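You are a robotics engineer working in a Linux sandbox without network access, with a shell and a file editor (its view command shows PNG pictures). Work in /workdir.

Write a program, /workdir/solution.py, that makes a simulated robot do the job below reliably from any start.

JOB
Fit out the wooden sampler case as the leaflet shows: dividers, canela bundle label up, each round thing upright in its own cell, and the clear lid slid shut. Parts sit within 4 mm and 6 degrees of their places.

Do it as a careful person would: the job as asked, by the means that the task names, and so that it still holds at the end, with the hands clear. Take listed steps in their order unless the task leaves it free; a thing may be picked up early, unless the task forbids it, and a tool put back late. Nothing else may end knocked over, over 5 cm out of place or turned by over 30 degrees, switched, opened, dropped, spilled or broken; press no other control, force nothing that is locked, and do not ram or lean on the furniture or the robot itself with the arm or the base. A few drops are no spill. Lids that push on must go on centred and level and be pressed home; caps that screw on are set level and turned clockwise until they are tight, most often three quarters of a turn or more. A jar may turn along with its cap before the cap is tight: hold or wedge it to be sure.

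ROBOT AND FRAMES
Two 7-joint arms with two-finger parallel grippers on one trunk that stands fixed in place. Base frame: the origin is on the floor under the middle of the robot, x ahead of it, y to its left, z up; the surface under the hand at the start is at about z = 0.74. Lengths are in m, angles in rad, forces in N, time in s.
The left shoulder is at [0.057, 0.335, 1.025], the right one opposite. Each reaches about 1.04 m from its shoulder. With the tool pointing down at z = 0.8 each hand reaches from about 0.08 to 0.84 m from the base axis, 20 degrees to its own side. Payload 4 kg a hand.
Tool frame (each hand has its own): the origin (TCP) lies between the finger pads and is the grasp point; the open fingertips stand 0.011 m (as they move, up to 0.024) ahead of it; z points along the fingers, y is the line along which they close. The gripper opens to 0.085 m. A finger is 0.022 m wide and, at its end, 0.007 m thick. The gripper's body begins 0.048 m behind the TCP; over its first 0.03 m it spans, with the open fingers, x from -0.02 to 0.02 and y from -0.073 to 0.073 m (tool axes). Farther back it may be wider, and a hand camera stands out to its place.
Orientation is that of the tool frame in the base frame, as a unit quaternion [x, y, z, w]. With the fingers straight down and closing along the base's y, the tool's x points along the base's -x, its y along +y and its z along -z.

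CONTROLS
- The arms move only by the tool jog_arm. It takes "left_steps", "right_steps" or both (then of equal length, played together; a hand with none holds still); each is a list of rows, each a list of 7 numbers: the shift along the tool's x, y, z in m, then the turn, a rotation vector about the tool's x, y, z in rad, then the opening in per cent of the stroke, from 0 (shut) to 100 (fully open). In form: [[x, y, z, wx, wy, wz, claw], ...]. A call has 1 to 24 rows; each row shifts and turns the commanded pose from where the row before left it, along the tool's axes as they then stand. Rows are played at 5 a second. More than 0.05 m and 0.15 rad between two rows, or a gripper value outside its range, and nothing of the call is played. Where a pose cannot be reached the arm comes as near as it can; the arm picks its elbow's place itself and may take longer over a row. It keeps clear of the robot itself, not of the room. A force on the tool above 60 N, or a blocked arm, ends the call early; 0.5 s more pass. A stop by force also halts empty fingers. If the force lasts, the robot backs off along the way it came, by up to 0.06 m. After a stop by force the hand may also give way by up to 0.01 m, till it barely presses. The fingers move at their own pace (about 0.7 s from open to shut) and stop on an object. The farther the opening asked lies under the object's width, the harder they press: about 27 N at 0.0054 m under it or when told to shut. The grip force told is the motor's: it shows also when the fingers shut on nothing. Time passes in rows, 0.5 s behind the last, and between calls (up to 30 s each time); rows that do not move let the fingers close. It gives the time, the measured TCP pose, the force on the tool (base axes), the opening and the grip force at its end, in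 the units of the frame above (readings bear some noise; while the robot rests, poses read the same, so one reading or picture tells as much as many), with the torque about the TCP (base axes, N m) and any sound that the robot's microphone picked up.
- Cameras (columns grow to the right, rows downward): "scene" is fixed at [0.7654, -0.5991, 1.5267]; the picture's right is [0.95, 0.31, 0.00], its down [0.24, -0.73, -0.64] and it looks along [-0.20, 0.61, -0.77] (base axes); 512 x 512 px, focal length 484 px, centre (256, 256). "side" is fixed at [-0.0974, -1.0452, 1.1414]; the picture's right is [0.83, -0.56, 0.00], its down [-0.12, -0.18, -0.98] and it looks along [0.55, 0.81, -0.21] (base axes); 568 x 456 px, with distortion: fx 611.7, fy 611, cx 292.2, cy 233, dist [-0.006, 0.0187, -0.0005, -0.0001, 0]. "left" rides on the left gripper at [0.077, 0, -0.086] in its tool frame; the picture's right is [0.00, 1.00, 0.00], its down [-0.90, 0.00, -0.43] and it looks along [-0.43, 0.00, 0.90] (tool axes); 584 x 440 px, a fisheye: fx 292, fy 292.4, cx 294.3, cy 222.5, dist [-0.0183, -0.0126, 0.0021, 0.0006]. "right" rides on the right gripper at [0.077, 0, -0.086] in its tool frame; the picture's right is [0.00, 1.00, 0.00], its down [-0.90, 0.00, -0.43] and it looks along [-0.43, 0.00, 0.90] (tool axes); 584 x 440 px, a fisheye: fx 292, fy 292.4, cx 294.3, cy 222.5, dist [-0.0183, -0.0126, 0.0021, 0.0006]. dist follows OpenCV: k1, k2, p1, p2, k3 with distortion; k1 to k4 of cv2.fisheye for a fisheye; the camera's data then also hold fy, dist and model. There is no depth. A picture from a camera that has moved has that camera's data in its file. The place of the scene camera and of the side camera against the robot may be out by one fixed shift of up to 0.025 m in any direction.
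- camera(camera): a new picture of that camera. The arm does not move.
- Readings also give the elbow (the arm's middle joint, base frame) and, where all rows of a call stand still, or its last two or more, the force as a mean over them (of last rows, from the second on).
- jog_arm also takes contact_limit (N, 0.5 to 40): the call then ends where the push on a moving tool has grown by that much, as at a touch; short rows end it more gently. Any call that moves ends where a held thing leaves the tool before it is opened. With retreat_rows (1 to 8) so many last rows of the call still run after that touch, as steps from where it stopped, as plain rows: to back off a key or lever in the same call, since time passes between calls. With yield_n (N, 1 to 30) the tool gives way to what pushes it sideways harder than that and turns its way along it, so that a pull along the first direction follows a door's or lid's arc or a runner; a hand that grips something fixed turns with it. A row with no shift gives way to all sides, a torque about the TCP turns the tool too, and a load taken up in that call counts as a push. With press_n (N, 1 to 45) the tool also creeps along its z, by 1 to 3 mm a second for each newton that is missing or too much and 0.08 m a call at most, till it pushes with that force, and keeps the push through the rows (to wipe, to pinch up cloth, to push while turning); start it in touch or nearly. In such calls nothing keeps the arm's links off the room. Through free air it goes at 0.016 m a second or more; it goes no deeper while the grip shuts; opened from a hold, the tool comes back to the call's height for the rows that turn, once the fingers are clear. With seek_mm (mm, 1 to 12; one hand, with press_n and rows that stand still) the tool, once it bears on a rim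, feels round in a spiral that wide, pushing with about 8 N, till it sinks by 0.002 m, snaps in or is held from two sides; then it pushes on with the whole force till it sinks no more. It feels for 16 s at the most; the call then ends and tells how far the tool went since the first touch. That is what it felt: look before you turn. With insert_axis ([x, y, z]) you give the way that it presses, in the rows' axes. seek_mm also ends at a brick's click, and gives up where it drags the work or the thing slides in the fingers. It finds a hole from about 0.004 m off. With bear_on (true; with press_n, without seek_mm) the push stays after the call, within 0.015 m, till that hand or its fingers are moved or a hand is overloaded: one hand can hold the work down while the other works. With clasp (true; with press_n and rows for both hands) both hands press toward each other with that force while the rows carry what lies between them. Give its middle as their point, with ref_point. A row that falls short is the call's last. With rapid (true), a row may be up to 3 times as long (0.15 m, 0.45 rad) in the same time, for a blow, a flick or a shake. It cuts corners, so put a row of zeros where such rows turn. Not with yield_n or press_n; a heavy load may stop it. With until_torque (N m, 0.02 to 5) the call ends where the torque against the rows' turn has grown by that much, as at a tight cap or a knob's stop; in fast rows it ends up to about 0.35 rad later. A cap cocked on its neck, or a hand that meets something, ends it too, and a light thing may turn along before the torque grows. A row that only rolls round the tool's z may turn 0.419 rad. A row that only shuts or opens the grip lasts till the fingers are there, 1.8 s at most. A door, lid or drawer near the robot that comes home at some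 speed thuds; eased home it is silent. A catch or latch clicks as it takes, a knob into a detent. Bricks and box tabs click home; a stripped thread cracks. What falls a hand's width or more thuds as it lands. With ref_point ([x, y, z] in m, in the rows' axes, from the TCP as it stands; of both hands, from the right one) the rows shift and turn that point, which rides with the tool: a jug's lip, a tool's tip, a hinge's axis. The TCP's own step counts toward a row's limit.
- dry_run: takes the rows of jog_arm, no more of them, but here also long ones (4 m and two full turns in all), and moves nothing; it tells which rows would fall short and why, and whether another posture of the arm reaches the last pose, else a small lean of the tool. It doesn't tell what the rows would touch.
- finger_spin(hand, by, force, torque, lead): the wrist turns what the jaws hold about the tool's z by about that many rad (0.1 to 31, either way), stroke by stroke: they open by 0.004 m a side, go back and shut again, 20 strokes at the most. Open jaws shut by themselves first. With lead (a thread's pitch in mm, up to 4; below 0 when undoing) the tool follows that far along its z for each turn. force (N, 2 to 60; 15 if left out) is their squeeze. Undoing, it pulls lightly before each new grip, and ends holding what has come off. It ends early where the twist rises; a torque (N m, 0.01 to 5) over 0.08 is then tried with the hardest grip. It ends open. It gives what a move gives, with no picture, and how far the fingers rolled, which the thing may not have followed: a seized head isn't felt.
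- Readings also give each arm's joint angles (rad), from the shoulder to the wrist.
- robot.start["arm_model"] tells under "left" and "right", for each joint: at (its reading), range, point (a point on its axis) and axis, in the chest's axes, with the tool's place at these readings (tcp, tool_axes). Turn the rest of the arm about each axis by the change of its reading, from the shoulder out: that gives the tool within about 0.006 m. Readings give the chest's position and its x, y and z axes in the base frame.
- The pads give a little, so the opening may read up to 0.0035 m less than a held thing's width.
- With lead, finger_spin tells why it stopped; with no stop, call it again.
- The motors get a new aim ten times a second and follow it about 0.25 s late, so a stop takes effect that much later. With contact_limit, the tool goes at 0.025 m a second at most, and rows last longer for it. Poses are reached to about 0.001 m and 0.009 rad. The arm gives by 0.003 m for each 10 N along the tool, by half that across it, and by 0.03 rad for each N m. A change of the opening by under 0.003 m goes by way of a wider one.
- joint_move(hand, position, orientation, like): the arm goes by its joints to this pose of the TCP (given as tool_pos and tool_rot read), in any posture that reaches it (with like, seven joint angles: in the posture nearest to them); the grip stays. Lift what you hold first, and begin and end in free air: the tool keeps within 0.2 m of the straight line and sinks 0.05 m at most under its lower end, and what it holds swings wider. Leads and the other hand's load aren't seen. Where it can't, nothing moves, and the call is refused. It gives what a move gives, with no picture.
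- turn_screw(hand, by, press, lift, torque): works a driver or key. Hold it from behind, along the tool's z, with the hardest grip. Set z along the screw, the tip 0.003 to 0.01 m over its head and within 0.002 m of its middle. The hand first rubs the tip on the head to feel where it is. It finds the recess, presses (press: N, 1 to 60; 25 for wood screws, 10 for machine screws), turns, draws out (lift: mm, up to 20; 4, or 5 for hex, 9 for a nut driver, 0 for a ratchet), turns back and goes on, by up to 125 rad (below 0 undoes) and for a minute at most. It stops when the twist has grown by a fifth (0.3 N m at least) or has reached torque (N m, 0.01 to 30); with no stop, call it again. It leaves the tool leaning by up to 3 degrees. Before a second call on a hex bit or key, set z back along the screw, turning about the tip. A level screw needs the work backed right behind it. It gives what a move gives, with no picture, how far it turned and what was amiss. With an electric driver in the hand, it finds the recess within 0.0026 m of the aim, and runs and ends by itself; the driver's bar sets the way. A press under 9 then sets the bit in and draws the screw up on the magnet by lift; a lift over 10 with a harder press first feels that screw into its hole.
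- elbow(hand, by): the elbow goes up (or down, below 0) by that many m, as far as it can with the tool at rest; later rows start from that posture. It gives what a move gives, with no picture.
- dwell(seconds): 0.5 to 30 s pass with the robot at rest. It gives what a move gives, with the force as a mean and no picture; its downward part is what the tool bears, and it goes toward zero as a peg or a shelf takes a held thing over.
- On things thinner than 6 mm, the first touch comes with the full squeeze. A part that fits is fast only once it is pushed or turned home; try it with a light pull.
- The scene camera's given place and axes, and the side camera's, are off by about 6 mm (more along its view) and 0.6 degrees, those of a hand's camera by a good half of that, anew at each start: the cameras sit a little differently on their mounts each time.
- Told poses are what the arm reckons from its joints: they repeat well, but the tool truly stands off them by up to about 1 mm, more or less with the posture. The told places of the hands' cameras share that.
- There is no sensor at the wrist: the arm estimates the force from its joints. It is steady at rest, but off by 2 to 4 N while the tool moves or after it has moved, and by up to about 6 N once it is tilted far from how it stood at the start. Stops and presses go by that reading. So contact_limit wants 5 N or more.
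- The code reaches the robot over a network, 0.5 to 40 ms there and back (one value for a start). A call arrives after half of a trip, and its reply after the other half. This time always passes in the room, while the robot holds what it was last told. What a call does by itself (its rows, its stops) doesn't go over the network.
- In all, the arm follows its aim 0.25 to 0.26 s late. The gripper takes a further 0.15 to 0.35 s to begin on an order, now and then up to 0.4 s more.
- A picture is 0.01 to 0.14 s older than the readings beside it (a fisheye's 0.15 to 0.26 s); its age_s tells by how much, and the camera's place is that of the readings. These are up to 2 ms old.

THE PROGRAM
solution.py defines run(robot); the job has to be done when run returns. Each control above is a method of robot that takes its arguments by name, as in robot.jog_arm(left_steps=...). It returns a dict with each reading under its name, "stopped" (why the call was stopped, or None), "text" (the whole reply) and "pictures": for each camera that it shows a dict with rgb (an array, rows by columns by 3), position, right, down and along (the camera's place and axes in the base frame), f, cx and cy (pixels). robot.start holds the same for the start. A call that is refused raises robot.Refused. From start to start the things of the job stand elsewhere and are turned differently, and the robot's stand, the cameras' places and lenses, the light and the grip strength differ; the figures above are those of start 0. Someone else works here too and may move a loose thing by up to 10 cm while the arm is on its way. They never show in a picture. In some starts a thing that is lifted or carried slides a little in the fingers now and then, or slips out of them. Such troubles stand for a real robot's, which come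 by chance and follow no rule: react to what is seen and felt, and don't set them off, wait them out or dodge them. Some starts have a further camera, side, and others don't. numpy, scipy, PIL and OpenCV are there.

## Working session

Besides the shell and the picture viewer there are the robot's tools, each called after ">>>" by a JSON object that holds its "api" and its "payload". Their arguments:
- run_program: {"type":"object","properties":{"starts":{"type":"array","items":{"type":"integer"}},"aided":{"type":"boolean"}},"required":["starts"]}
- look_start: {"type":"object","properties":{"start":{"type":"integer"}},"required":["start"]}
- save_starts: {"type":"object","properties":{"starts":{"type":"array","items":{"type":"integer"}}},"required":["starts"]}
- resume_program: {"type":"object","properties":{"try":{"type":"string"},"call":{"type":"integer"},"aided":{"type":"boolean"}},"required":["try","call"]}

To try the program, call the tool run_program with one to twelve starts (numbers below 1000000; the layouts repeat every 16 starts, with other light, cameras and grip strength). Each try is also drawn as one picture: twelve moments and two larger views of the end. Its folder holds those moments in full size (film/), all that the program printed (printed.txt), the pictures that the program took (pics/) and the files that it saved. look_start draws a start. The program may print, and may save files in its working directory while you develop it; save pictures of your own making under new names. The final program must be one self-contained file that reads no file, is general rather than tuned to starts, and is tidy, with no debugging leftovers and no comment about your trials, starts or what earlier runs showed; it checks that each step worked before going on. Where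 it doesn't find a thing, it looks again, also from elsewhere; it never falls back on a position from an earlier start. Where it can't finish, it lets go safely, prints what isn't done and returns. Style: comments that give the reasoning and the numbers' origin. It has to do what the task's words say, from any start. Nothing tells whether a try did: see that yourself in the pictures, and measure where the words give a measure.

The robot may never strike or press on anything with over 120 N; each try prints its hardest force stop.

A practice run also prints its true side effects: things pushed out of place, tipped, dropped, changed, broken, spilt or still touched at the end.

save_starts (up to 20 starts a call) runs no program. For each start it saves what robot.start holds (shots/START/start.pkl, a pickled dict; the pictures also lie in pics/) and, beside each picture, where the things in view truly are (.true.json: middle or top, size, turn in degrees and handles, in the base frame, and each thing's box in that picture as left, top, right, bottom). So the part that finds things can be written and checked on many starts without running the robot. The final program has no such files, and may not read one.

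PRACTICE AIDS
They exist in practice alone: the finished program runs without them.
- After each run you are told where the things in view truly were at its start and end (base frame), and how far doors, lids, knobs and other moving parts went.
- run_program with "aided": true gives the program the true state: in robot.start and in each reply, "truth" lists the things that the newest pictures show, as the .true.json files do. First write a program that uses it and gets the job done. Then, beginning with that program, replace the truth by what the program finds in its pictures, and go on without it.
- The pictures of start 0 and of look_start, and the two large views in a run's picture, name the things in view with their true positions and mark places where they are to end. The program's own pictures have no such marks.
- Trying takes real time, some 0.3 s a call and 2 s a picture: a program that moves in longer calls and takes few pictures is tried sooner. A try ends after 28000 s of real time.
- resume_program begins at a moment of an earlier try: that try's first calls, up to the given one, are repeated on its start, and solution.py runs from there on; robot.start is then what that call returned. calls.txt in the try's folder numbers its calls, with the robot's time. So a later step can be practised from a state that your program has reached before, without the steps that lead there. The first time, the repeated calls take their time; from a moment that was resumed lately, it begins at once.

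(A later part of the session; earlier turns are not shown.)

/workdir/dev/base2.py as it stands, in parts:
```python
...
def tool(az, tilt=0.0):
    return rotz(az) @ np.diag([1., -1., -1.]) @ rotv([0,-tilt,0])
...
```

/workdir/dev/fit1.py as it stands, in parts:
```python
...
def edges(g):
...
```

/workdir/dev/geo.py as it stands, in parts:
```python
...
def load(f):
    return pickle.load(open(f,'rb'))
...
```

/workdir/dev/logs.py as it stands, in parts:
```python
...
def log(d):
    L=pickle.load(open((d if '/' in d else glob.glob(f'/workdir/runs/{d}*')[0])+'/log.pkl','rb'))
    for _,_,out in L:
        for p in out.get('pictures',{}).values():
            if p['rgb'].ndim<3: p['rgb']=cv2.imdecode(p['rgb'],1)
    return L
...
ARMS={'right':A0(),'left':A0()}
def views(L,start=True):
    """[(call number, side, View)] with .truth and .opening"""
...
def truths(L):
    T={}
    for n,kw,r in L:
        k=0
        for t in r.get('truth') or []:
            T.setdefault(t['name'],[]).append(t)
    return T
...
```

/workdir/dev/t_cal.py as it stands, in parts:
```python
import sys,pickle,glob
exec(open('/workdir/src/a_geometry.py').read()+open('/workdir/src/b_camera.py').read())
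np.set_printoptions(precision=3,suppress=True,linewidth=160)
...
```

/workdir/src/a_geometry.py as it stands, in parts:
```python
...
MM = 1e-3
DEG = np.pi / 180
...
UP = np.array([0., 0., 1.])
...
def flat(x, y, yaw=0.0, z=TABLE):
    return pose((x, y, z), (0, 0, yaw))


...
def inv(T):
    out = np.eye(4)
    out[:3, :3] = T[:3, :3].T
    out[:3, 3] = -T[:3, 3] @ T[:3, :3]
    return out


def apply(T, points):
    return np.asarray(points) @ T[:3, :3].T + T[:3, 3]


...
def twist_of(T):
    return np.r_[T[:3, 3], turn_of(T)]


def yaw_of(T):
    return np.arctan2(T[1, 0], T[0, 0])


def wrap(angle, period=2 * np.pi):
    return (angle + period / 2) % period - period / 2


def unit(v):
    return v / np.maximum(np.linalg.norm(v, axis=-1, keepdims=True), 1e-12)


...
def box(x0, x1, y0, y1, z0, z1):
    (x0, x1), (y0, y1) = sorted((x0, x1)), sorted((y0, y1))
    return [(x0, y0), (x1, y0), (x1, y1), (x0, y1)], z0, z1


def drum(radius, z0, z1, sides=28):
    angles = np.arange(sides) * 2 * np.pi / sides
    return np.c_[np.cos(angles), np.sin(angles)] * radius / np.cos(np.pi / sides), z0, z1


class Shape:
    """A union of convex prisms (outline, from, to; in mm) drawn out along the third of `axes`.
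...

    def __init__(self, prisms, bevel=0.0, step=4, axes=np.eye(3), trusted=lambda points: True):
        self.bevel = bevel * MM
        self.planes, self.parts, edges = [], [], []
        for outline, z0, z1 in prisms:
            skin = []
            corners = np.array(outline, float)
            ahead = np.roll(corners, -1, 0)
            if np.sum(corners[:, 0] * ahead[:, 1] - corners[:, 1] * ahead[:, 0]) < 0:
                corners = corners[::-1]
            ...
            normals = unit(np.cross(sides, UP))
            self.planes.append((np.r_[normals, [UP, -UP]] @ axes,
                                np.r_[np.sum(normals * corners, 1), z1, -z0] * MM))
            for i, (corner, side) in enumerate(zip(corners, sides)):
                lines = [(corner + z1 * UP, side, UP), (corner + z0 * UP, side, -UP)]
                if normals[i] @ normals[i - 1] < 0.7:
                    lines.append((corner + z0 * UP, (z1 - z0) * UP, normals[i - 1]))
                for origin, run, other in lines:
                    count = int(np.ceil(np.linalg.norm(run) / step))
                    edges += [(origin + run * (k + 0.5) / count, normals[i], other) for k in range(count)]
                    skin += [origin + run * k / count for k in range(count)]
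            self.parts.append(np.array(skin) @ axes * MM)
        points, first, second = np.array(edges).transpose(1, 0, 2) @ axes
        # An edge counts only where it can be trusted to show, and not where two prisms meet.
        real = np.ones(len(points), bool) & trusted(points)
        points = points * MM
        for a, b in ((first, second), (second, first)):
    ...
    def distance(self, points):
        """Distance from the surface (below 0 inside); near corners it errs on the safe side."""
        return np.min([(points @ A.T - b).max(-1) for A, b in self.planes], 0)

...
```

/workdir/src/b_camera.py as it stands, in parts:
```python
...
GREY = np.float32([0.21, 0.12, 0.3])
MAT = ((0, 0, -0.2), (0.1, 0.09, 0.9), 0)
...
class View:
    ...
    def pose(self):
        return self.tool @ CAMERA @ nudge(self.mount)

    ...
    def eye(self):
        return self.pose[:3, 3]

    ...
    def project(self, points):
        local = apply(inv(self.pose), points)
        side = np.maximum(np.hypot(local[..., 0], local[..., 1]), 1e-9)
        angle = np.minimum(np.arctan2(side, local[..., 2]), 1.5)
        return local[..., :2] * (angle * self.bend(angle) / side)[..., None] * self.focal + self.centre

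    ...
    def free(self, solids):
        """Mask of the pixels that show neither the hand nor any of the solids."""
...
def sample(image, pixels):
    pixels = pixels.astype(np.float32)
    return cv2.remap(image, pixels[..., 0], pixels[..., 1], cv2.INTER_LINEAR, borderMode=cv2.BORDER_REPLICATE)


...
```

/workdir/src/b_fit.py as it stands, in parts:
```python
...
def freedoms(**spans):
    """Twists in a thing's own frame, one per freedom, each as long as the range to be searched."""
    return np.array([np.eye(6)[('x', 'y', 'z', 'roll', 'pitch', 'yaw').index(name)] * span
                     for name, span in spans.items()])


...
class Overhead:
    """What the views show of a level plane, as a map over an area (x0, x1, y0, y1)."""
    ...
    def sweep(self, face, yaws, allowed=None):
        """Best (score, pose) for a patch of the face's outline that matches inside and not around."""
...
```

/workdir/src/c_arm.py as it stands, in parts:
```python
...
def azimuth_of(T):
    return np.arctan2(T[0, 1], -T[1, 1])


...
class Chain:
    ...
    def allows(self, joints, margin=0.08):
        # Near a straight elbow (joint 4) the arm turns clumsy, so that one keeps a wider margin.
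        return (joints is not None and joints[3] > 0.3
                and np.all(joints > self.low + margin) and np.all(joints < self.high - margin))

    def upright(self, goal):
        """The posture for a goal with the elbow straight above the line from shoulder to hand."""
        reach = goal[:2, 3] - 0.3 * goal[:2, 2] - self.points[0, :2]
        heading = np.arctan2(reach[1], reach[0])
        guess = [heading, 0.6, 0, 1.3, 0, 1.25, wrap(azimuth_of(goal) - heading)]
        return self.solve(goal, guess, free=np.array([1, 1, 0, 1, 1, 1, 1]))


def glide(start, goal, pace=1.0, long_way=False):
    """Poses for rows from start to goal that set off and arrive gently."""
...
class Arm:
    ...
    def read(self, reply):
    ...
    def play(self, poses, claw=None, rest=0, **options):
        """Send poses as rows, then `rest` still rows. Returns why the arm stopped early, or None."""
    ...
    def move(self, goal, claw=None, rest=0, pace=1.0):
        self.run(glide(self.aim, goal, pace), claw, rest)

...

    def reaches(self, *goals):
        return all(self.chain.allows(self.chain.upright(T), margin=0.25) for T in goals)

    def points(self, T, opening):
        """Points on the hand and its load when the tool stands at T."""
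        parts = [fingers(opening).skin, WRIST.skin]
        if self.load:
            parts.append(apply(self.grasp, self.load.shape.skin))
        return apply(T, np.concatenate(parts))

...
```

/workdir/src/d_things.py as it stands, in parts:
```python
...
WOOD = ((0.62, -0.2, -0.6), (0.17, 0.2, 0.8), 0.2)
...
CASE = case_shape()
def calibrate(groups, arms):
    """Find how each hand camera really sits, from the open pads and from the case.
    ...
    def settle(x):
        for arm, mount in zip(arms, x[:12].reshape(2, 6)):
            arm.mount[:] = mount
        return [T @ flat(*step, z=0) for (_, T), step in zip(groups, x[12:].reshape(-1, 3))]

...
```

View /tmp/m.png

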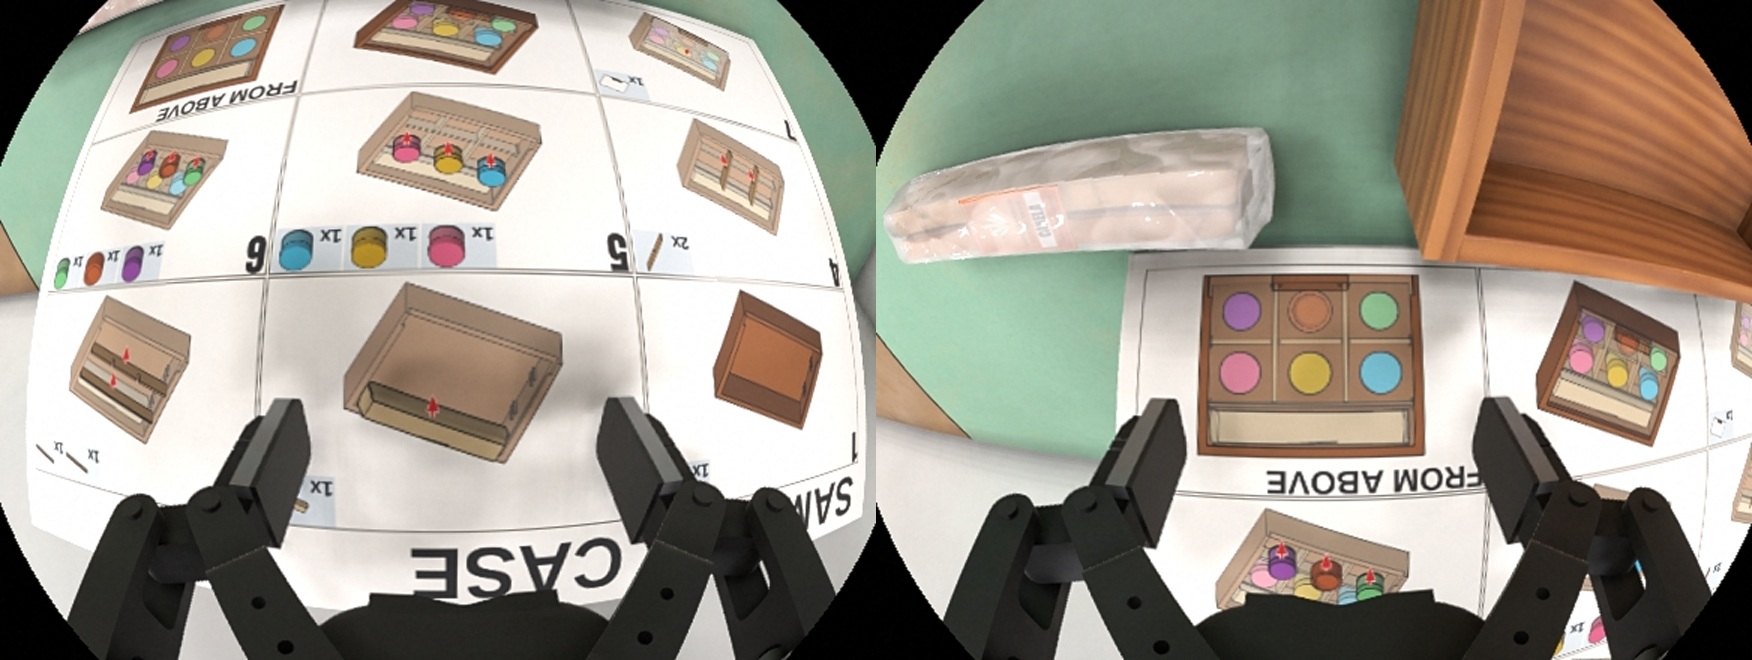

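```bash
cd /workdir; cat >> src/d_things.py <<'EOF'


class Thing:
    """Something in the room: `face` is the level patch it is searched by, `look` the edges it is fitted by."""

    def __init__(self, name, shape, colour=None, face=None, look=None, place=None, period=np.pi):
        self.name, self.shape, self.colour = name, shape, colour
        self.face = face and Shape([face])
        self.look = look or shape
        self.place = place and pose((place[0] * MM, place[1] * MM, place[2] * MM), place[3] * DEG * UP)
        self.period = period        # the turn after which it looks the same; 0 for round things
        self.pose = None

    @property
    def height(self):
        return self.shape.skin[:, 2].max()

    def slack(self, shift, turn):
        """The freedoms of a thing that stands on a level surface."""
        return freedoms(x=shift, y=shift, yaw=turn) if self.period else freedoms(x=shift, y=shift)


def divider(name, length, place):
    prism = box(-length / 2, length / 2, -2, 2, 0, 24)
    return Thing(name, Shape([prism], step=2), ((0.42, -0.16, -0.3), (0.1, 0.12, 0.5), 0.3), place=place)


def pot(name, diameter, height, tint, cell, spread=(0.13, 0.13, 0.45), gloss=0.55):
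    prism = drum(diameter / 2, 0, height)
    rim = Shape([prism], bevel=0.8, step=2.5, trusted=lambda points: points[:, 2] > 1)
    return Thing(name, Shape([prism], step=6), (tint, spread, gloss), prism, rim, (*cell, 6, 0), period=0)


class Room:
    """What is known of the table and the things on it."""

    def __init__(self):
        self.arms = []
        self.area = None            # the mat: x0, x1, y0, y1
        self.walls = Thing('walls', None)
        self.case = Thing('case', CASE, WOOD, box(-102, 102, -84, 84, 0, 50))
        # The leaflet leans away on a stand; a wedge holds both. It is found by its bottom edge.
        wedge = Shape([([(-3, 0), (196, 0), (196, 270)], -213, 213)], step=20, axes=np.roll(np.eye(3), 1, 1))
        self.leaflet = Thing('leaflet', wedge, (tuple(GREY), (0.07, 0.07, 0.45), 0), box(-210, 210, 0, 24, 0, 1))
        block = box(-40, 40, -70, 70, 0, 17)
        self.holder = Thing('divider holder', Shape([block]), ((0.48, -0.02, -0.8), (0.12, 0.12, 0.45), 0), block)
        bar = box(-87.5, 87.5, -14.5, 14.5, 0, 34)
        self.bundle = Thing('canela bundle', Shape([bar], bevel=3), ((0.29, 0.09, 0), (0.09, 0.07, 0.35), 0), bar,
                            place=(0, 57, 6, 0))
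        # In the order of the leaflet, which is also that of their slots in the holder.
        self.dividers = [divider('plain long divider', 185, (0, 36, 6, 0)),
                         divider('slotted long divider', 185, (0, -21, 6, 0)),
                         divider('left short divider', 109, (-32, -21, 6, 90)),
                         divider('right short divider', 109, (32, -21, 6, 90))]
        self.pots = [pot('copal tin', 38, 33, (-0.54, 0.34, 0.1), (-64, 7.5)),
                     pot('mirra tin', 38, 33, (0.38, -1.05, 0.1), (0, 7.5), spread=(0.11, 0.25, 0.45), gloss=0.65),
                     pot('rosa tin', 38, 33, (0.85, 0.42, -0.25), (64, 7.5), spread=(0.13, 0.09, 0.45)),
                     pot('champa tub', 36, 37, (-0.22, -0.17, 0.3), (-64, -49.5), spread=(0.08, 0.08, 0.35), gloss=0.1),
                     pot('clay burner', 40, 30, (0.8, -0.28, -0.55), (0, -49.5), spread=(0.09, 0.09, 0.6), gloss=0.1),
                     pot('pino tub', 36, 37, (0.68, 0.75, -0.4), (64, -49.5), gloss=0.15)]
        # The clear plate barely shows, so the lid is followed by its handle, which is its origin.
        handle = box(-36, 36, -8, 8, 2.5, 18)
        self.lid = Thing('lid', Shape([handle, box(-96, 96, -8, 150, 0, 2.5)]), ((0.52, -0.14, -0.3), (0.13, 0.13, 0.55), 0),
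                         handle, Shape([handle], bevel=1, step=2), place=(0, -76, 46, 0))
        self.parts = [self.bundle, *self.dividers, *self.pots, self.lid]
        self.things = [self.walls, self.leaflet, self.case, self.holder, *self.parts]

    def solids(self, *skip):
        return [(t.shape, t.pose) for t in self.things if t.pose is not None and t not in skip]

    def clearance(self, points, *skip):
        """The least distance from the points to any known thing, up to 30 mm."""
        least = 30 * MM
        for shape, T in self.solids(*skip):
            local = apply(inv(T), points)
            near = local[np.linalg.norm(local - shape.middle, axis=1) < shape.radius + least]
            if len(near):
                least = min(least, shape.distance(near).min())
        return least

    def map_table(self, views):
        """The green mat covers the table, and the room's walls rise at its left and far edges."""
        mat = Overhead(views, MAT, 0, (0.15, 1.25, -0.75, 0.8))
        green = mat.match > 0.35
        rows, columns = (np.flatnonzero(count > 0.3 * count.max()) for count in (green.sum(1), green.sum(0)))
        self.area = np.r_[mat.xs[rows[[0, -1]]], mat.ys[columns[[0, -1]]]]
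        far, left = self.area[[1, 3]] / MM
        self.walls.shape = Shape([box(0, 1500, left, 1200, 0, 900), box(far, 1500, -1200, 1200, 0, 900)], step=500)
        self.walls.pose = flat(0, 0)

    def search(self, thing, views, yaws=None, skip=()):
        """The best match for a thing anywhere on the table that other things don't account for."""
        if yaws is None:
            yaws = np.arange(0, 180, 6) * DEG if thing.period else [0]
        plane = Overhead(views, thing.colour, thing.face.skin[:, 2].max(), self.area + (-0.02, 0, -0.02, 0),
                         self.solids(thing, self.walls, *skip))
        return plane.sweep(thing.face, yaws)

    def refit(self, thing, views, T, twists):
        return fit(views, thing.look, T, twists, thing.colour, self.solids(thing, self.walls, self.lid))
EOF
cat > dev/a.py <<'EOF'
from logs import *
import time
NAMES={'case':'wooden sampler case','divider holder':'divider holder','canela bundle':'canela bar bundle','lid':'clear sliding lid','copal tin':'copal resin tin','mirra tin':'mirra resin tin','rosa tin':'rosa resin tin','champa tub':'champa cone tub','clay burner':'clay cone burner','pino tub':'pino cone tub','leaflet':'leaflet'}
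for d in sorted(glob.glob('/workdir/runs/00[78]_*')):
    L=log(d); T=truths(L); V=views(L); t0=time.time(); R=Room(); out=[]; arms=list(ARMS.values())
    R.map_table(V)
    for th in [R.case,R.leaflet,R.holder,*R.pots,R.bundle,R.lid]:
        t=T[NAMES[th.name]][0]; Tt=flat(*t['centre'][:2],t['yaw']*DEG)
        if th is R.lid: Tt=Tt@pose((0,-.071,0))
        if th is R.leaflet: Tt=Tt@pose((0,-.0965,0))
        if th is R.bundle: Tt=Tt@pose(turn=UP*np.pi/2)
        sc,F=R.search(th,V,np.arange(-99,-80,1.5)*DEG if th is R.leaflet else None); q=0
        if th is not R.leaflet: F,q=R.refit(th,V,F,th.slack(.012,6*DEG))
        if th is R.case:
            g=[[V,F]]; calibrate(g,arms); F=g[0][1]; R.map_table(V)
        th.pose=F; e=twist_of(inv(Tt)@F)
        if th is R.holder:
            for k,dv in enumerate(R.dividers): dv.pose=(F if abs(e[5])<1 else F@pose(turn=UP*np.pi))@pose((0,.054-.036*k,.008))
        out.append('%s %.1f%s s%.0f q%.0f'%(th.name[:3],np.hypot(*e[:2])*1e3,'/%.1f'%(wrap(e[5],np.pi)/DEG) if th.period else '',sc*100,q*100))
    print(d[-2:],' |'.join(out),R.area[3].round(3),'%.1f'%(time.time()-t0))
EOF
python3 dev/a.py
```

```text
32 cas 0.6/-0.3 s68 q62 |lea 1.4/-0.5 s55 q0 |div 0.4/-0.7 s53 q74 |cop 0.7 s76 q100 |mir 0.3 s81 q100 |ros 0.7 s84 q100 |cha 0.3 s87 q100 |cla 0.3 s73 q78 |pin 0.5 s60 q100 |can 3.1/0.2 s80 q87 |lid 1.6/-0.7 s67 q83 0.561 4.5
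33 cas 0.3/0.5 s65 q51 |lea 5.6/-1.5 s49 q0 |div 0.8/-0.0 s57 q75 |cop 0.2 s79 q100 |mir 0.6 s75 q100 |ros 0.4 s79 q100 |cha 0.4 s88 q100 |cla 0.4 s70 q72 |pin 0.9 s76 q100 |can 2.4/0.2 s76 q81 |lid 1.2/0.4 s73 q85 0.612 4.5
34 cas 1.9/-0.2 s62 q49 |lea 2.5/0.0 s37 q0 |div 1.7/0.3 s37 q68 |cop 1.2 s76 q100 |mir 0.3 s82 q100 |ros 0.4 s88 q100 |cha 0.8 s86 q98 |cla 0.5 s74 q82 |pin 0.6 s79 q100 |can 4.7/-0.5 s59 q76 |lid 1.4/0.7 s77 q88 0.513 4.4
35 cas 2.2/0.4 s64 q37 |lea 2.5/0.0 s31 q0 |div 0.3/-0.1 s42 q76 |cop 1.5 s68 q95 |mir 1.7 s82 q100 |ros 1.8 s82 q100 |cha 0.9 s86 q93 |cla 2.5 s71 q87 |pin 1.1 s85 q96 |can 1.8/-0.3 s78 q74 |lid 0.6/-0.8 s70 q60 0.513 4.4
36 cas 0.4/0.1 s63 q62 |lea 1.7/0.5 s49 q0 |div 0.7/0.1 s57 q75 |cop 0.9 s73 q100 |mir 0.2 s78 q100 |ros 1.1 s89 q100 |cha 0.9 s84 q100 |cla 1.0 s70 q95 |pin 0.7 s70 q98 |can 3.1/-0.0 s71 q90 |lid 1.5/-0.5 s72 q85 0.561 4.7
37 cas 1.4/0.4 s68 q70 |lea 3.0/0.0 s43 q0 |div 0.4/0.1 s46 q73 |cop 1.3 s72 q89 |mir 0.7 s84 q94 |ros 0.6 s89 q90 |cha 0.6 s86 q90 |cla 1.4 s73 q98 |pin 1.3 s82 q100 |can 3.0/0.2 s66 q75 |lid 0.3/2.0 s70 q80 0.513 4.7
38 cas 1.5/-0.2 s57 q37 |lea 6.5/0.0 s40 q0 |div 1.1/0.3 s37 q73 |cop 0.3 s76 q100 |mir 1.3 s86 q88 |ros 1.2 s77 q94 |cha 2.1 s82 q100 |cla 3.5 s66 q56 |pin 1.2 s81 q100 |can 4.1/0.7 s62 q72 |lid 1.6/0.3 s71 q85 0.513 4.6
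39 cas 0.8/0.2 s72 q69 |lea 3.0/0.0 s44 q0 |div 0.5/0.3 s52 q75 |cop 0.8 s57 q97 |mir 1.1 s76 q100 |ros 0.6 s83 q98 |cha 0.5 s83 q99 |cla 0.3 s66 q72 |pin 1.0 s81 q96 |can 1.0/0.6 s67 q86 |lid 1.3/0.2 s70 q75 0.513 4.9
40 cas 0.8/-0.2 s61 q52 |lea 3.6/0.0 s57 q0 |div 1.2/-0.2 s50 q70 |cop 0.4 s78 q100 |mir 0.9 s84 q100 |ros 0.5 s72 q100 |cha 0.5 s87 q98 |cla 0.8 s71 q99 |pin 0.3 s78 q100 |can 2.6/-0.4 s71 q82 |lid 2.2/-0.7 s72 q74 0.561 4.7
41 cas 0.1/0.3 s67 q60 |lea 2.0/-1.0 s49 q0 |div 0.3/0.3 s54 q73 |cop 0.6 s77 q100 |mir 0.4 s82 q100 |ros 0.5 s82 q100 |cha 0.6 s86 q100 |cla 0.8 s76 q86 |pin 0.7 s81 q100 |can 1.2/0.4 s72 q85 |lid 5.2/0.1 s70 q74 0.564 4.9
42 cas 1.2/0.4 s66 q47 |lea 2.1/0.0 s54 q0 |div 1.1/-0.1 s56 q72 |cop 0.5 s72 q100 |mir 1.6 s76 q95 |ros 1.3 s82 q100 |cha 2.2 s70 q100 |cla 1.8 s43 q86 |pin 1.7 s67 q91 |can 3.8/-0.2 s76 q83 |lid 0.4/-1.0 s77 q85 0.612 4.7
43 cas 0.3/-0.0 s65 q48 |lea 2.5/0.0 s38 q0 |div 0.2/-0.3 s49 q65 |cop 0.7 s75 q100 |mir 0.8 s83 q100 |ros 0.9 s63 q100 |cha 0.8 s86 q100 |cla 1.1 s71 q70 |pin 0.5 s80 q100 |can 2.1/0.3 s71 q74 |lid 2.5/-0.3 s68 q81 0.51 5.0
44 cas 1.0/-0.1 s69 q53 |lea 1.5/0.0 s49 q0 |div 0.9/-0.4 s51 q75 |cop 1.1 s71 q95 |mir 0.7 s80 q100 |ros 1.1 s90 q100 |cha 0.8 s87 q100 |cla 0.8 s70 q66 |pin 1.5 s83 q100 |can 1.3/-0.2 s75 q73 |lid 0.9/-1.7 s70 q85 0.513 4.8
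45 cas 1.8/-0.0 s70 q64 |lea 4.4/-0.5 s33 q0 |div 1.1/-0.0 s52 q77 |cop 0.9 s69 q100 |mir 0.5 s80 q100 |ros 0.3 s85 q98 |cha 0.6 s85 q100 |cla 1.5 s71 q95 |pin 0.7 s85 q100 |can 3.1/-0.3 s78 q70 |lid 1.4/-0.7 s75 q77 0.561 4.8
46 cas 1.1/0.3 s63 q54 |lea 0.5/0.0 s36 q0 |div 1.1/0.4 s49 q65 |cop 1.2 s66 q90 |mir 1.3 s79 q90 |ros 1.8 s86 q87 |cha 3.0 s84 q87 |cla 4.2 s68 q64 |pin 0.6 s82 q82 |can 1.8/0.6 s71 q76 |lid 1.7/0.4 s72 q70 0.51 5.0
47 cas 0.8/-0.2 s63 q53 |lea 2.7/0.0 s51 q0 |div 1.0/-0.3 s58 q79 |cop 0.2 s72 q100 |mir 0.8 s81 q100 |ros 0.4 s82 q100 |cha 0.8 s86 q100 |cla 1.2 s70 q85 |pin 0.2 s79 q99 |can 2.4/0.1 s73 q96 |lid 1.1/-1.5 s67 q91 0.564 5.1
```

```bash
cd /workdir; python3 - <<'EOF'
import pickle
L=pickle.load(open('runs/007_start33/log.pkl','rb')); r=L[3][2]; print({k:v for k,v in r.items() if 'right' in k}); print(r['text'])
s=open('src/a_geometry.py').read()
s=s.replace("step=4, axes=np.eye(3), trusted=lambda points: True):","step=4, least=1, axes=np.eye(3), trusted=lambda points: True):").replace("count = int(np.ceil(np.linalg.norm(run) / step))","count = max(least, int(np.ceil(np.linalg.norm(run) / step)))")
open('src/a_geometry.py','w').write(s)
s=open('src/c_arm.py').read()
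s=s.replace('''    def reaches(self, *goals):
        return all(self.chain.allows(self.chain.upright(T), margin=0.25) for T in goals)
''','''    def settle(self, goal):
        """Friction leaves the joints up to 0.005 rad short, so aim off by what the reading lacks."""
        self.move(goal @ inv(self.tool) @ self.aim if self.near(goal, 5 * MM, 0.03) else goal, rest=2)
        for _ in range(5):
            if self.near(goal, 0.2 * MM, 0.0015):
                break
            self.move(goal @ inv(self.tool) @ self.aim, rest=2)

    def near(self, goal, shift, turn):
        error = np.abs(twist_of(inv(self.tool) @ goal))
        return error[:2].max() < shift and error[2] < 3 * shift and error[3:5].max() < 4 * turn and error[5] < turn

    def press(self, goal, limit=7, pace=0.1):
        """Move slowly and end at a touch of so many N. Returns how far (m) the tool stayed short."""
        stop = self.play(glide(self.aim, goal, pace), rest=1, contact_limit=limit)
        return np.linalg.norm(self.tool[:3, 3] - goal[:3, 3]) if stop else 0.0

    def strain(self, T):
        """What a pose asks of the arm: near 0 if easy, infinite if it can't be taken."""
        # The wrist joint is 0.31 m behind the TCP; upper arm and forearm together span 0.735 m.
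        wrist = T[:3, 3] - 0.31 * T[:3, 2] - self.chain.points[1]
        reach = np.linalg.norm(wrist)
        twist = abs(wrap(azimuth_of(T) - np.arctan2(wrist[1], wrist[0])))
        if not 0.26 < reach < 0.722 or twist > 150 * DEG:
            return np.inf
        return 20 * max(0, reach - 0.66) + 0.5 * reach + 0.05 * twist ** 2
''')
open('src/c_arm.py','w').write(s)
s=open('src/d_things.py').read()
s=s.replace("Thing(name, Shape([prism], step=2), ((0.42","Thing(name, Shape([prism], bevel=0.3, step=3, least=6), ((0.42")
s=s.replace('''    def slack(self, shift, turn):''','''    def turns(self):
        """The turns about its own axis that change nothing."""
        return [pose(turn=a * UP) for a in np.arange(0, 6.28, self.period or 7.5 * DEG)]

    def slack(self, shift, turn):''')
s=s.replace("place=(0, -76, 46, 0))","place=(0, -76, 46, 0), period=2 * np.pi)").replace("box(-102, 102, -84, 84, 0, 50))","box(-102, 102, -84, 84, 0, 50), period=2 * np.pi)")
s=s.replace('''    def refit(self, thing, views, T, twists):
        return fit(views, thing.look, T, twists, thing.colour, self.solids(thing, self.walls, self.lid))
''','''    def refit(self, thing, views, T, twists, outer_only=True):
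        return fit(views, thing.look, T, twists, thing.colour, self.solids(thing, self.walls, self.lid), outer_only)

    def find(self, thing, views):
        """Search the table for a thing that stands on it. Returns its pose or None."""
        carried = self.inside(thing)
        score, T = self.search(thing, views, skip=carried)
        if score < 0.25:
            return None
        if thing.pose is not None:
            T = nearest(T, thing.pose, thing.period and np.pi)
        T, agree = fit(views, thing.look, T, thing.slack(15 * MM, 7 * DEG), thing.colour,
                       self.solids(thing, self.walls, self.lid, *carried))
        return T if agree > 0.3 else None

    def inside(self, thing):
        """The parts that stand in the case or in the holder."""
        if thing.pose is None or thing not in (self.case, self.holder):
            return []
        bounds = thing.shape.skin.max(0)[:2]
        return [p for p in self.parts if p.pose is not None and all(p is not arm.load for arm in self.arms)
                and np.all(np.abs(apply(inv(thing.pose), p.pose[:3, 3])[:2]) < bounds)]

    def put(self, thing, T):
        """Note a thing's pose; what stands in it goes along."""
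        for part in self.inside(thing):
            part.pose = T @ inv(thing.pose) @ part.pose
        thing.pose = T

    def fill_holder(self, views):
        """The four slots are 36 mm apart and 9 mm deep; the long dividers show which end is which."""
        def standing(T):
            return [T @ pose((0, (54 - 36 * k) * MM, 8 * MM)) for k in range(4)]

        def support(T):
            return sum(fit(views, d.look, slot, freedoms(y=2 * MM), d.colour)[1]
                       for d, slot in zip(self.dividers[:2], standing(T)))

        self.holder.pose = max((self.holder.pose @ turn for turn in self.holder.turns()), key=support)
        for part, slot in zip(self.dividers, standing(self.holder.pose)):
            part.pose = slot

    def plate_contrast(self, views, T):
        """How much greyer the mat is just inside than just outside the rim of a lid plate at T."""
        along = np.linspace(0.1, 0.9, 30)[:, None]
        corners = np.array([(-96, -8, 2), (-96, 150, 2), (96, 150, 2), (96, -8, 2)]) * MM
        steps = []
        for view, (a, b) in itertools.product(views, zip(corners, corners[1:])):
            inward = unit(np.cross(b - a, UP))
            pixels = view.project(apply(T, np.array([a + along * (b - a) + k * MM * inward for k in (3, 5, -3, -5)])))
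            tint = sample(view.tint, pixels) @ np.float32([0.7, 0.5, 0.3])
            clear = sample(view.free(self.solids(self.lid, self.walls)), pixels).min(0) > 0.9
            steps += list((tint[:2].mean(0) - tint[2:].mean(0))[clear])
        return np.mean(np.clip(steps, -0.1, 0.1)) if len(steps) > 20 else 0.0


def nearest(T, other, period):
    """T, turned about its own axis by whole periods (freely if 0) to come closest to the other."""
    turn = yaw_of(inv(T) @ other)
    return T @ pose(turn=(turn - wrap(turn, period) if period else turn) * UP)
''')
open('src/d_things.py','w').write(s)
EOF
cat > dev/a.py <<'EOF'
from logs import *
import time
for d in sorted(glob.glob('/workdir/runs/00[78]_*')):
    L=log(d); T=truths(L); V=views(L); t0=time.time(); R=Room(); out=[]; arms=list(ARMS.values())
    R.map_table(V)
    for th in [R.case,R.leaflet,R.holder,*R.pots,R.bundle,R.lid]:
        if th is R.leaflet: th.pose=R.search(th,V,np.arange(-99,-80,1.5)*DEG)[1]; continue
        th.pose=R.find(th,V)
        if th is R.case: g=[[V,th.pose]]; calibrate(g,arms); th.pose=g[0][1]
        if th is R.holder: R.fill_holder(V)
    t=T['clear sliding lid'][0]; F=nearest(R.lid.pose,flat(0,0,t['yaw']*DEG),np.pi)
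    sup=[sum(fit(V, dv.look, R.holder.pose@tt@pose((0,(54-36*k)*MM,.008)), freedoms(y=2 * MM), dv.colour)[1] for k,dv in enumerate(R.dividers[:2])) for tt in R.holder.turns()]
    print(d[-2:],(R.dividers[0].pose[:3,3]-T['plain long divider'][0]['centre'])[:2]*1e3,np.array(sup),'lid %.3f %.3f'%(R.plate_contrast(V,F),R.plate_contrast(V,F@pose(turn=UP*np.pi))))
EOF
python3 dev/a.py
```

```text
{'right_tool_pos': [0.5601, -0.2, 1.0501], 'right_tool_rot': [0.707, 0.707, 0.0, -0.001], 'right_ft_force': [-0.2, -1.5, -2.2], 'right_moment': [0.25, 0.0, 0.08], 'right_opening': 0.0852, 'right_grip_force': 0.1, 'right_joint angles': [0.253, 0.508, 0.003, 1.168, -0.005, 1.468, 1.321], 'right_elbow': [0.259, -0.284, 1.3931]}
t: 5.9
left_tool_pos: [0.3941, 0.4872, 1.101]
left_tool_rot: [0.0, 1.0, 0.0, 0.0]
left_ft_force: [0.0, -0.5, -0.1]
left_moment: [-0.05, -0.06, 0.05]
left_opening: 0.0852
left_grip_force: 0.0
left_joint angles: [0.0, 0.136, 0.522, 1.55, -0.068, 1.475, -2.616]
left_elbow: [0.12, 0.3359, 1.4411]
right_tool_pos: [0.5601, -0.2, 1.0501]
right_tool_rot: [0.707, 0.707, 0.0, -0.001]
right_ft_force: [-0.2, -1.5, -2.2]
right_moment: [0.25, 0.0, 0.08]
right_opening: 0.0852
right_grip_force: 0.1
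right_joint angles: [0.253, 0.508, 0.003, 1.168, -0.005, 1.468, 1.321]
right_elbow: [0.259, -0.284, 1.3931]
chest position: [0.0, -0.0001, 1.0247]
chest axes: [[1.0, 0.0, 0.0], [0.0, 1.0, 0.0], [0.0, 0.0, 1.0]]
32 [-0.125 -0.423] [1.468 0.789] lid 0.042 0.001
33 [-0.272  0.528] [1.44  0.975] lid 0.040 0.003
34 [-0.179  1.256] [1.431 0.852] lid 0.042 0.005
35 [0.076 0.419] [1.249 0.661] lid 0.031 0.008
36 [ 0.776 -0.339] [1.54  0.812] lid 0.042 -0.001
37 [-0.039  0.004] [1.647 0.844] lid 0.035 -0.001
38 [ 1.015 -0.97 ] [1.564 0.866] lid 0.043 0.004
39 [-0.546 -0.499] [1.708 0.738] lid 0.048 -0.005
40 [ 0.768 -0.197] [1.389 0.77 ] lid 0.045 0.003
41 [ 0.219 -0.008] [1.418 0.763] lid 0.028 0.003
42 [-0.964 -0.604] [1.49  0.741] lid 0.045 -0.002
43 [ 0.289 -0.518] [1.405 0.769] lid 0.032 0.003
44 [0.894 0.499] [1.482 0.956] lid 0.041 0.001
45 [ 1.123 -0.344] [1.513 0.854] lid 0.034 -0.004
46 [-0.342 -1.042] [1.203 0.741] lid 0.032 -0.000
47 [1.052 0.428] [1.615 0.759] lid 0.046 -0.008
```

```bash
cd /workdir; ls -la . src dev runs; wc -l src/*; cat src/a_geometry.py
```

```text
.:
total 60
drwxr-xr-x  8 agent agent  4096 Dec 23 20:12 .
drwxr-xr-x 22 root  root   4096 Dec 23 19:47 ..
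drwxr-xr-x  2 agent agent  4096 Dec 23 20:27 dev
drwxr-xr-x  2 agent agent  4096 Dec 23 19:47 pics
drwxr-xr-x 25 agent agent  4096 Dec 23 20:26 runs
drwxr-xr-x 18 agent agent  4096 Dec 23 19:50 shots
-rw-r--r--  1 agent agent 25443 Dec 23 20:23 solution.py
drwxr-xr-x  2 agent agent  4096 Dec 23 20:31 src
drwxr-xr-x  3 agent agent  4096 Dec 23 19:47 start0

dev:
total 76
drwxr-xr-x 2 agent agent 4096 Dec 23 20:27 .
drwxr-xr-x 8 agent agent 4096 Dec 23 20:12 ..
-rw-r--r-- 1 agent agent  955 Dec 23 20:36 a.py
-rw-r--r-- 1 agent agent 1899 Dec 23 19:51 base0.py
-rw-r--r-- 1 agent agent 2030 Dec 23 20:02 base1.py
-rw-r--r-- 1 agent agent 4227 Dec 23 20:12 base2.py
-rw-r--r-- 1 agent agent  366 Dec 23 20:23 build.py
-rw-r--r-- 1 agent agent 1696 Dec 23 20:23 fake.py
-rw-r--r-- 1 agent agent 2808 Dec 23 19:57 fit1.py
-rw-r--r-- 1 agent agent 3043 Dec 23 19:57 geo.py
-rw-r--r-- 1 agent agent 1422 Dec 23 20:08 kin.py
-rw-r--r-- 1 agent agent 2062 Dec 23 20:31 logs.py
-rw-r--r-- 1 agent agent  513 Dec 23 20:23 m_survey.py
-rw-r--r-- 1 agent agent  424 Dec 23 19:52 mont.py
-rw-r--r-- 1 agent agent  812 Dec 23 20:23 rec.py
lrwxrwxrwx 1 agent agent    7 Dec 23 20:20 runs -> ../runs
-rw-r--r-- 1 agent agent 3066 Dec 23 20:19 t_cal.py
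-rw-r--r-- 1 agent agent 1394 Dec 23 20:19 t_cal2.py
-rw-r--r-- 1 agent agent 2266 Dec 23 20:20 t_cal3.py

runs:
total 100
drwxr-xr-x 25 agent agent 4096 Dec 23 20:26 .
drwxr-xr-x  8 agent agent 4096 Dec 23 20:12 ..
drwxr-xr-x  4 agent agent 4096 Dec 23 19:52 002_start3
drwxr-xr-x  4 agent agent 4096 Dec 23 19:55 003_start3
drwxr-xr-x  4 agent agent 4096 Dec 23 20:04 004_start13
drwxr-xr-x  4 agent agent 4096 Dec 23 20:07 005_start14
drwxr-xr-x  4 agent agent 4096 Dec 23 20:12 006_start17
drwxr-xr-x  4 agent agent 4096 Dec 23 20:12 006_start22
drwxr-xr-x  4 agent agent 4096 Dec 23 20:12 006_start24
drwxr-xr-x  4 agent agent 4096 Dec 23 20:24 007_start32
drwxr-xr-x  4 agent agent 4096 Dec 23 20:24 007_start33
drwxr-xr-x  4 agent agent 4096 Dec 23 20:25 007_start34
drwxr-xr-x  4 agent agent 4096 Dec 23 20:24 007_start35
drwxr-xr-x  4 agent agent 4096 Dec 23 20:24 007_start36
drwxr-xr-x  4 agent agent 4096 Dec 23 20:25 007_start37
drwxr-xr-x  4 agent agent 4096 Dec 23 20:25 007_start38
drwxr-xr-x  4 agent agent 4096 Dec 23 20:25 007_start39
drwxr-xr-x  4 agent agent 4096 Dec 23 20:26 008_start40
drwxr-xr-x  4 agent agent 4096 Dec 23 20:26 008_start41
drwxr-xr-x  4 agent agent 4096 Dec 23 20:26 008_start42
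drwxr-xr-x  4 agent agent 4096 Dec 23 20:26 008_start43
drwxr-xr-x  4 agent agent 4096 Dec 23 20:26 008_start44
drwxr-xr-x  4 agent agent 4096 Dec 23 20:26 008_start45
drwxr-xr-x  4 agent agent 4096 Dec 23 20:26 008_start46
drwxr-xr-x  4 agent agent 4096 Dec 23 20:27 008_start47

src:
total 64
drwxr-xr-x 2 agent agent  4096 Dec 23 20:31 .
drwxr-xr-x 8 agent agent  4096 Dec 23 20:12 ..
-rw-r--r-- 1 agent agent  4983 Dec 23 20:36 a_geometry.py
-rw-r--r-- 1 agent agent  8591 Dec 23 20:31 b_camera.py
-rw-r--r-- 1 agent agent  5129 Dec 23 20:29 b_fit.py
-rw-r--r-- 1 agent agent 13259 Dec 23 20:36 c_arm.py
-rw-r--r-- 1 agent agent 11526 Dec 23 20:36 d_things.py
  138 src/a_geometry.py
  174 src/b_camera.py
   95 src/b_fit.py
  276 src/c_arm.py
  215 src/d_things.py
  898 total
import functools
import itertools

import cv2
import numpy as np
from scipy.optimize import least_squares, linear_sum_assignment

MM = 1e-3
DEG = np.pi / 180
TABLE = 0.74                # height of the work surface, from the task
UP = np.array([0., 0., 1.])


# ---------------------------------------------------------------- poses (4 x 4 matrices)

def pose(position=(0, 0, 0), turn=(0, 0, 0)):
    T = np.eye(4)
    T[:3, :3] = cv2.Rodrigues(np.array(turn, float))[0]
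    T[:3, 3] = position
    return T


def flat(x, y, yaw=0.0, z=TABLE):
    return pose((x, y, z), (0, 0, yaw))


def nudge(twist):
    return pose(twist[:3], twist[3:])


def inv(T):
    out = np.eye(4)
    out[:3, :3] = T[:3, :3].T
    out[:3, 3] = -T[:3, 3] @ T[:3, :3]
    return out


def apply(T, points):
    return np.asarray(points) @ T[:3, :3].T + T[:3, 3]


def turn_of(R):
    """Rotation vector of a rotation matrix; exact also for the tiniest turns."""
    sine = np.array([R[2, 1] - R[1, 2], R[0, 2] - R[2, 0], R[1, 0] - R[0, 1]]) / 2
    if np.trace(R[:3, :3]) > 2.9999:
        return sine
    return cv2.Rodrigues(np.ascontiguousarray(R[:3, :3]))[0].ravel()


def twist_of(T):
    return np.r_[T[:3, 3], turn_of(T)]


def yaw_of(T):
    return np.arctan2(T[1, 0], T[0, 0])


def wrap(angle, period=2 * np.pi):
    return (angle + period / 2) % period - period / 2


def unit(v):
    return v / np.maximum(np.linalg.norm(v, axis=-1, keepdims=True), 1e-12)


def lifted(T, height):
    return pose(height * UP) @ T


# ---------------------------------------------------------------- shapes

def box(x0, x1, y0, y1, z0, z1):
    (x0, x1), (y0, y1) = sorted((x0, x1)), sorted((y0, y1))
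    return [(x0, y0), (x1, y0), (x1, y1), (x0, y1)], z0, z1


def drum(radius, z0, z1, sides=28):
    angles = np.arange(sides) * 2 * np.pi / sides
    return np.c_[np.cos(angles), np.sin(angles)] * radius / np.cos(np.pi / sides), z0, z1


class Shape:
    """A union of convex prisms (outline, from, to; in mm) drawn out along the third of `axes`.

    One description serves three ends: clearance, lines of sight and the edges a camera sees.
    """

    def __init__(self, prisms, bevel=0.0, step=4, least=1, axes=np.eye(3), trusted=lambda points: True):
        self.bevel = bevel * MM
        self.planes, self.parts, edges = [], [], []
        for outline, z0, z1 in prisms:
            skin = []
            corners = np.array(outline, float)
            ahead = np.roll(corners, -1, 0)
            if np.sum(corners[:, 0] * ahead[:, 1] - corners[:, 1] * ahead[:, 0]) < 0:
                corners = corners[::-1]
            corners = np.c_[corners, np.zeros(len(corners))]
            sides = np.roll(corners, -1, 0) - corners
            normals = unit(np.cross(sides, UP))
            self.planes.append((np.r_[normals, [UP, -UP]] @ axes,
                                np.r_[np.sum(normals * corners, 1), z1, -z0] * MM))
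            for i, (corner, side) in enumerate(zip(corners, sides)):
                lines = [(corner + z1 * UP, side, UP), (corner + z0 * UP, side, -UP)]
                if normals[i] @ normals[i - 1] < 0.7:
                    lines.append((corner + z0 * UP, (z1 - z0) * UP, normals[i - 1]))
                for origin, run, other in lines:
                    count = max(least, int(np.ceil(np.linalg.norm(run) / step)))
                    edges += [(origin + run * (k + 0.5) / count, normals[i], other) for k in range(count)]
                    skin += [origin + run * k / count for k in range(count)]
            self.parts.append(np.array(skin) @ axes * MM)
        points, first, second = np.array(edges).transpose(1, 0, 2) @ axes
        # An edge counts only where it can be trusted to show, and not where two prisms meet.
        real = np.ones(len(points), bool) & trusted(points)
        points = points * MM
        for a, b in ((first, second), (second, first)):
            for along in (-1, 1):
                real &= self.distance(points + 0.1 * MM * (a + along * b)) > 0
        self.edges = points[real], first[real], second[real]
        self.skin = np.concatenate(self.parts)
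        self.middle = (self.skin.min(0) + self.skin.max(0)) / 2
        self.radius = np.linalg.norm(self.skin - self.middle, axis=1).max()

    def distance(self, points):
        """Distance from the surface (below 0 inside); near corners it errs on the safe side."""
        return np.min([(points @ A.T - b).max(-1) for A, b in self.planes], 0)

    def blocks(self, eye, points, grow=0.0):
        """Whether the shape, grown by so much, stands between the eye and each point."""
        rays = points - eye
        blocked = np.zeros(len(points), bool)
        for A, b in self.planes:
            rate = rays @ A.T
            rate[np.abs(rate) < 1e-12] = 1e-12
            t = (b + grow - A @ eye) / rate
            enter = np.where(rate < 0, t, 0).max(1)
            leave = np.where(rate > 0, t, 1).min(1)
            blocked |= enter < leave
        return blocked
```

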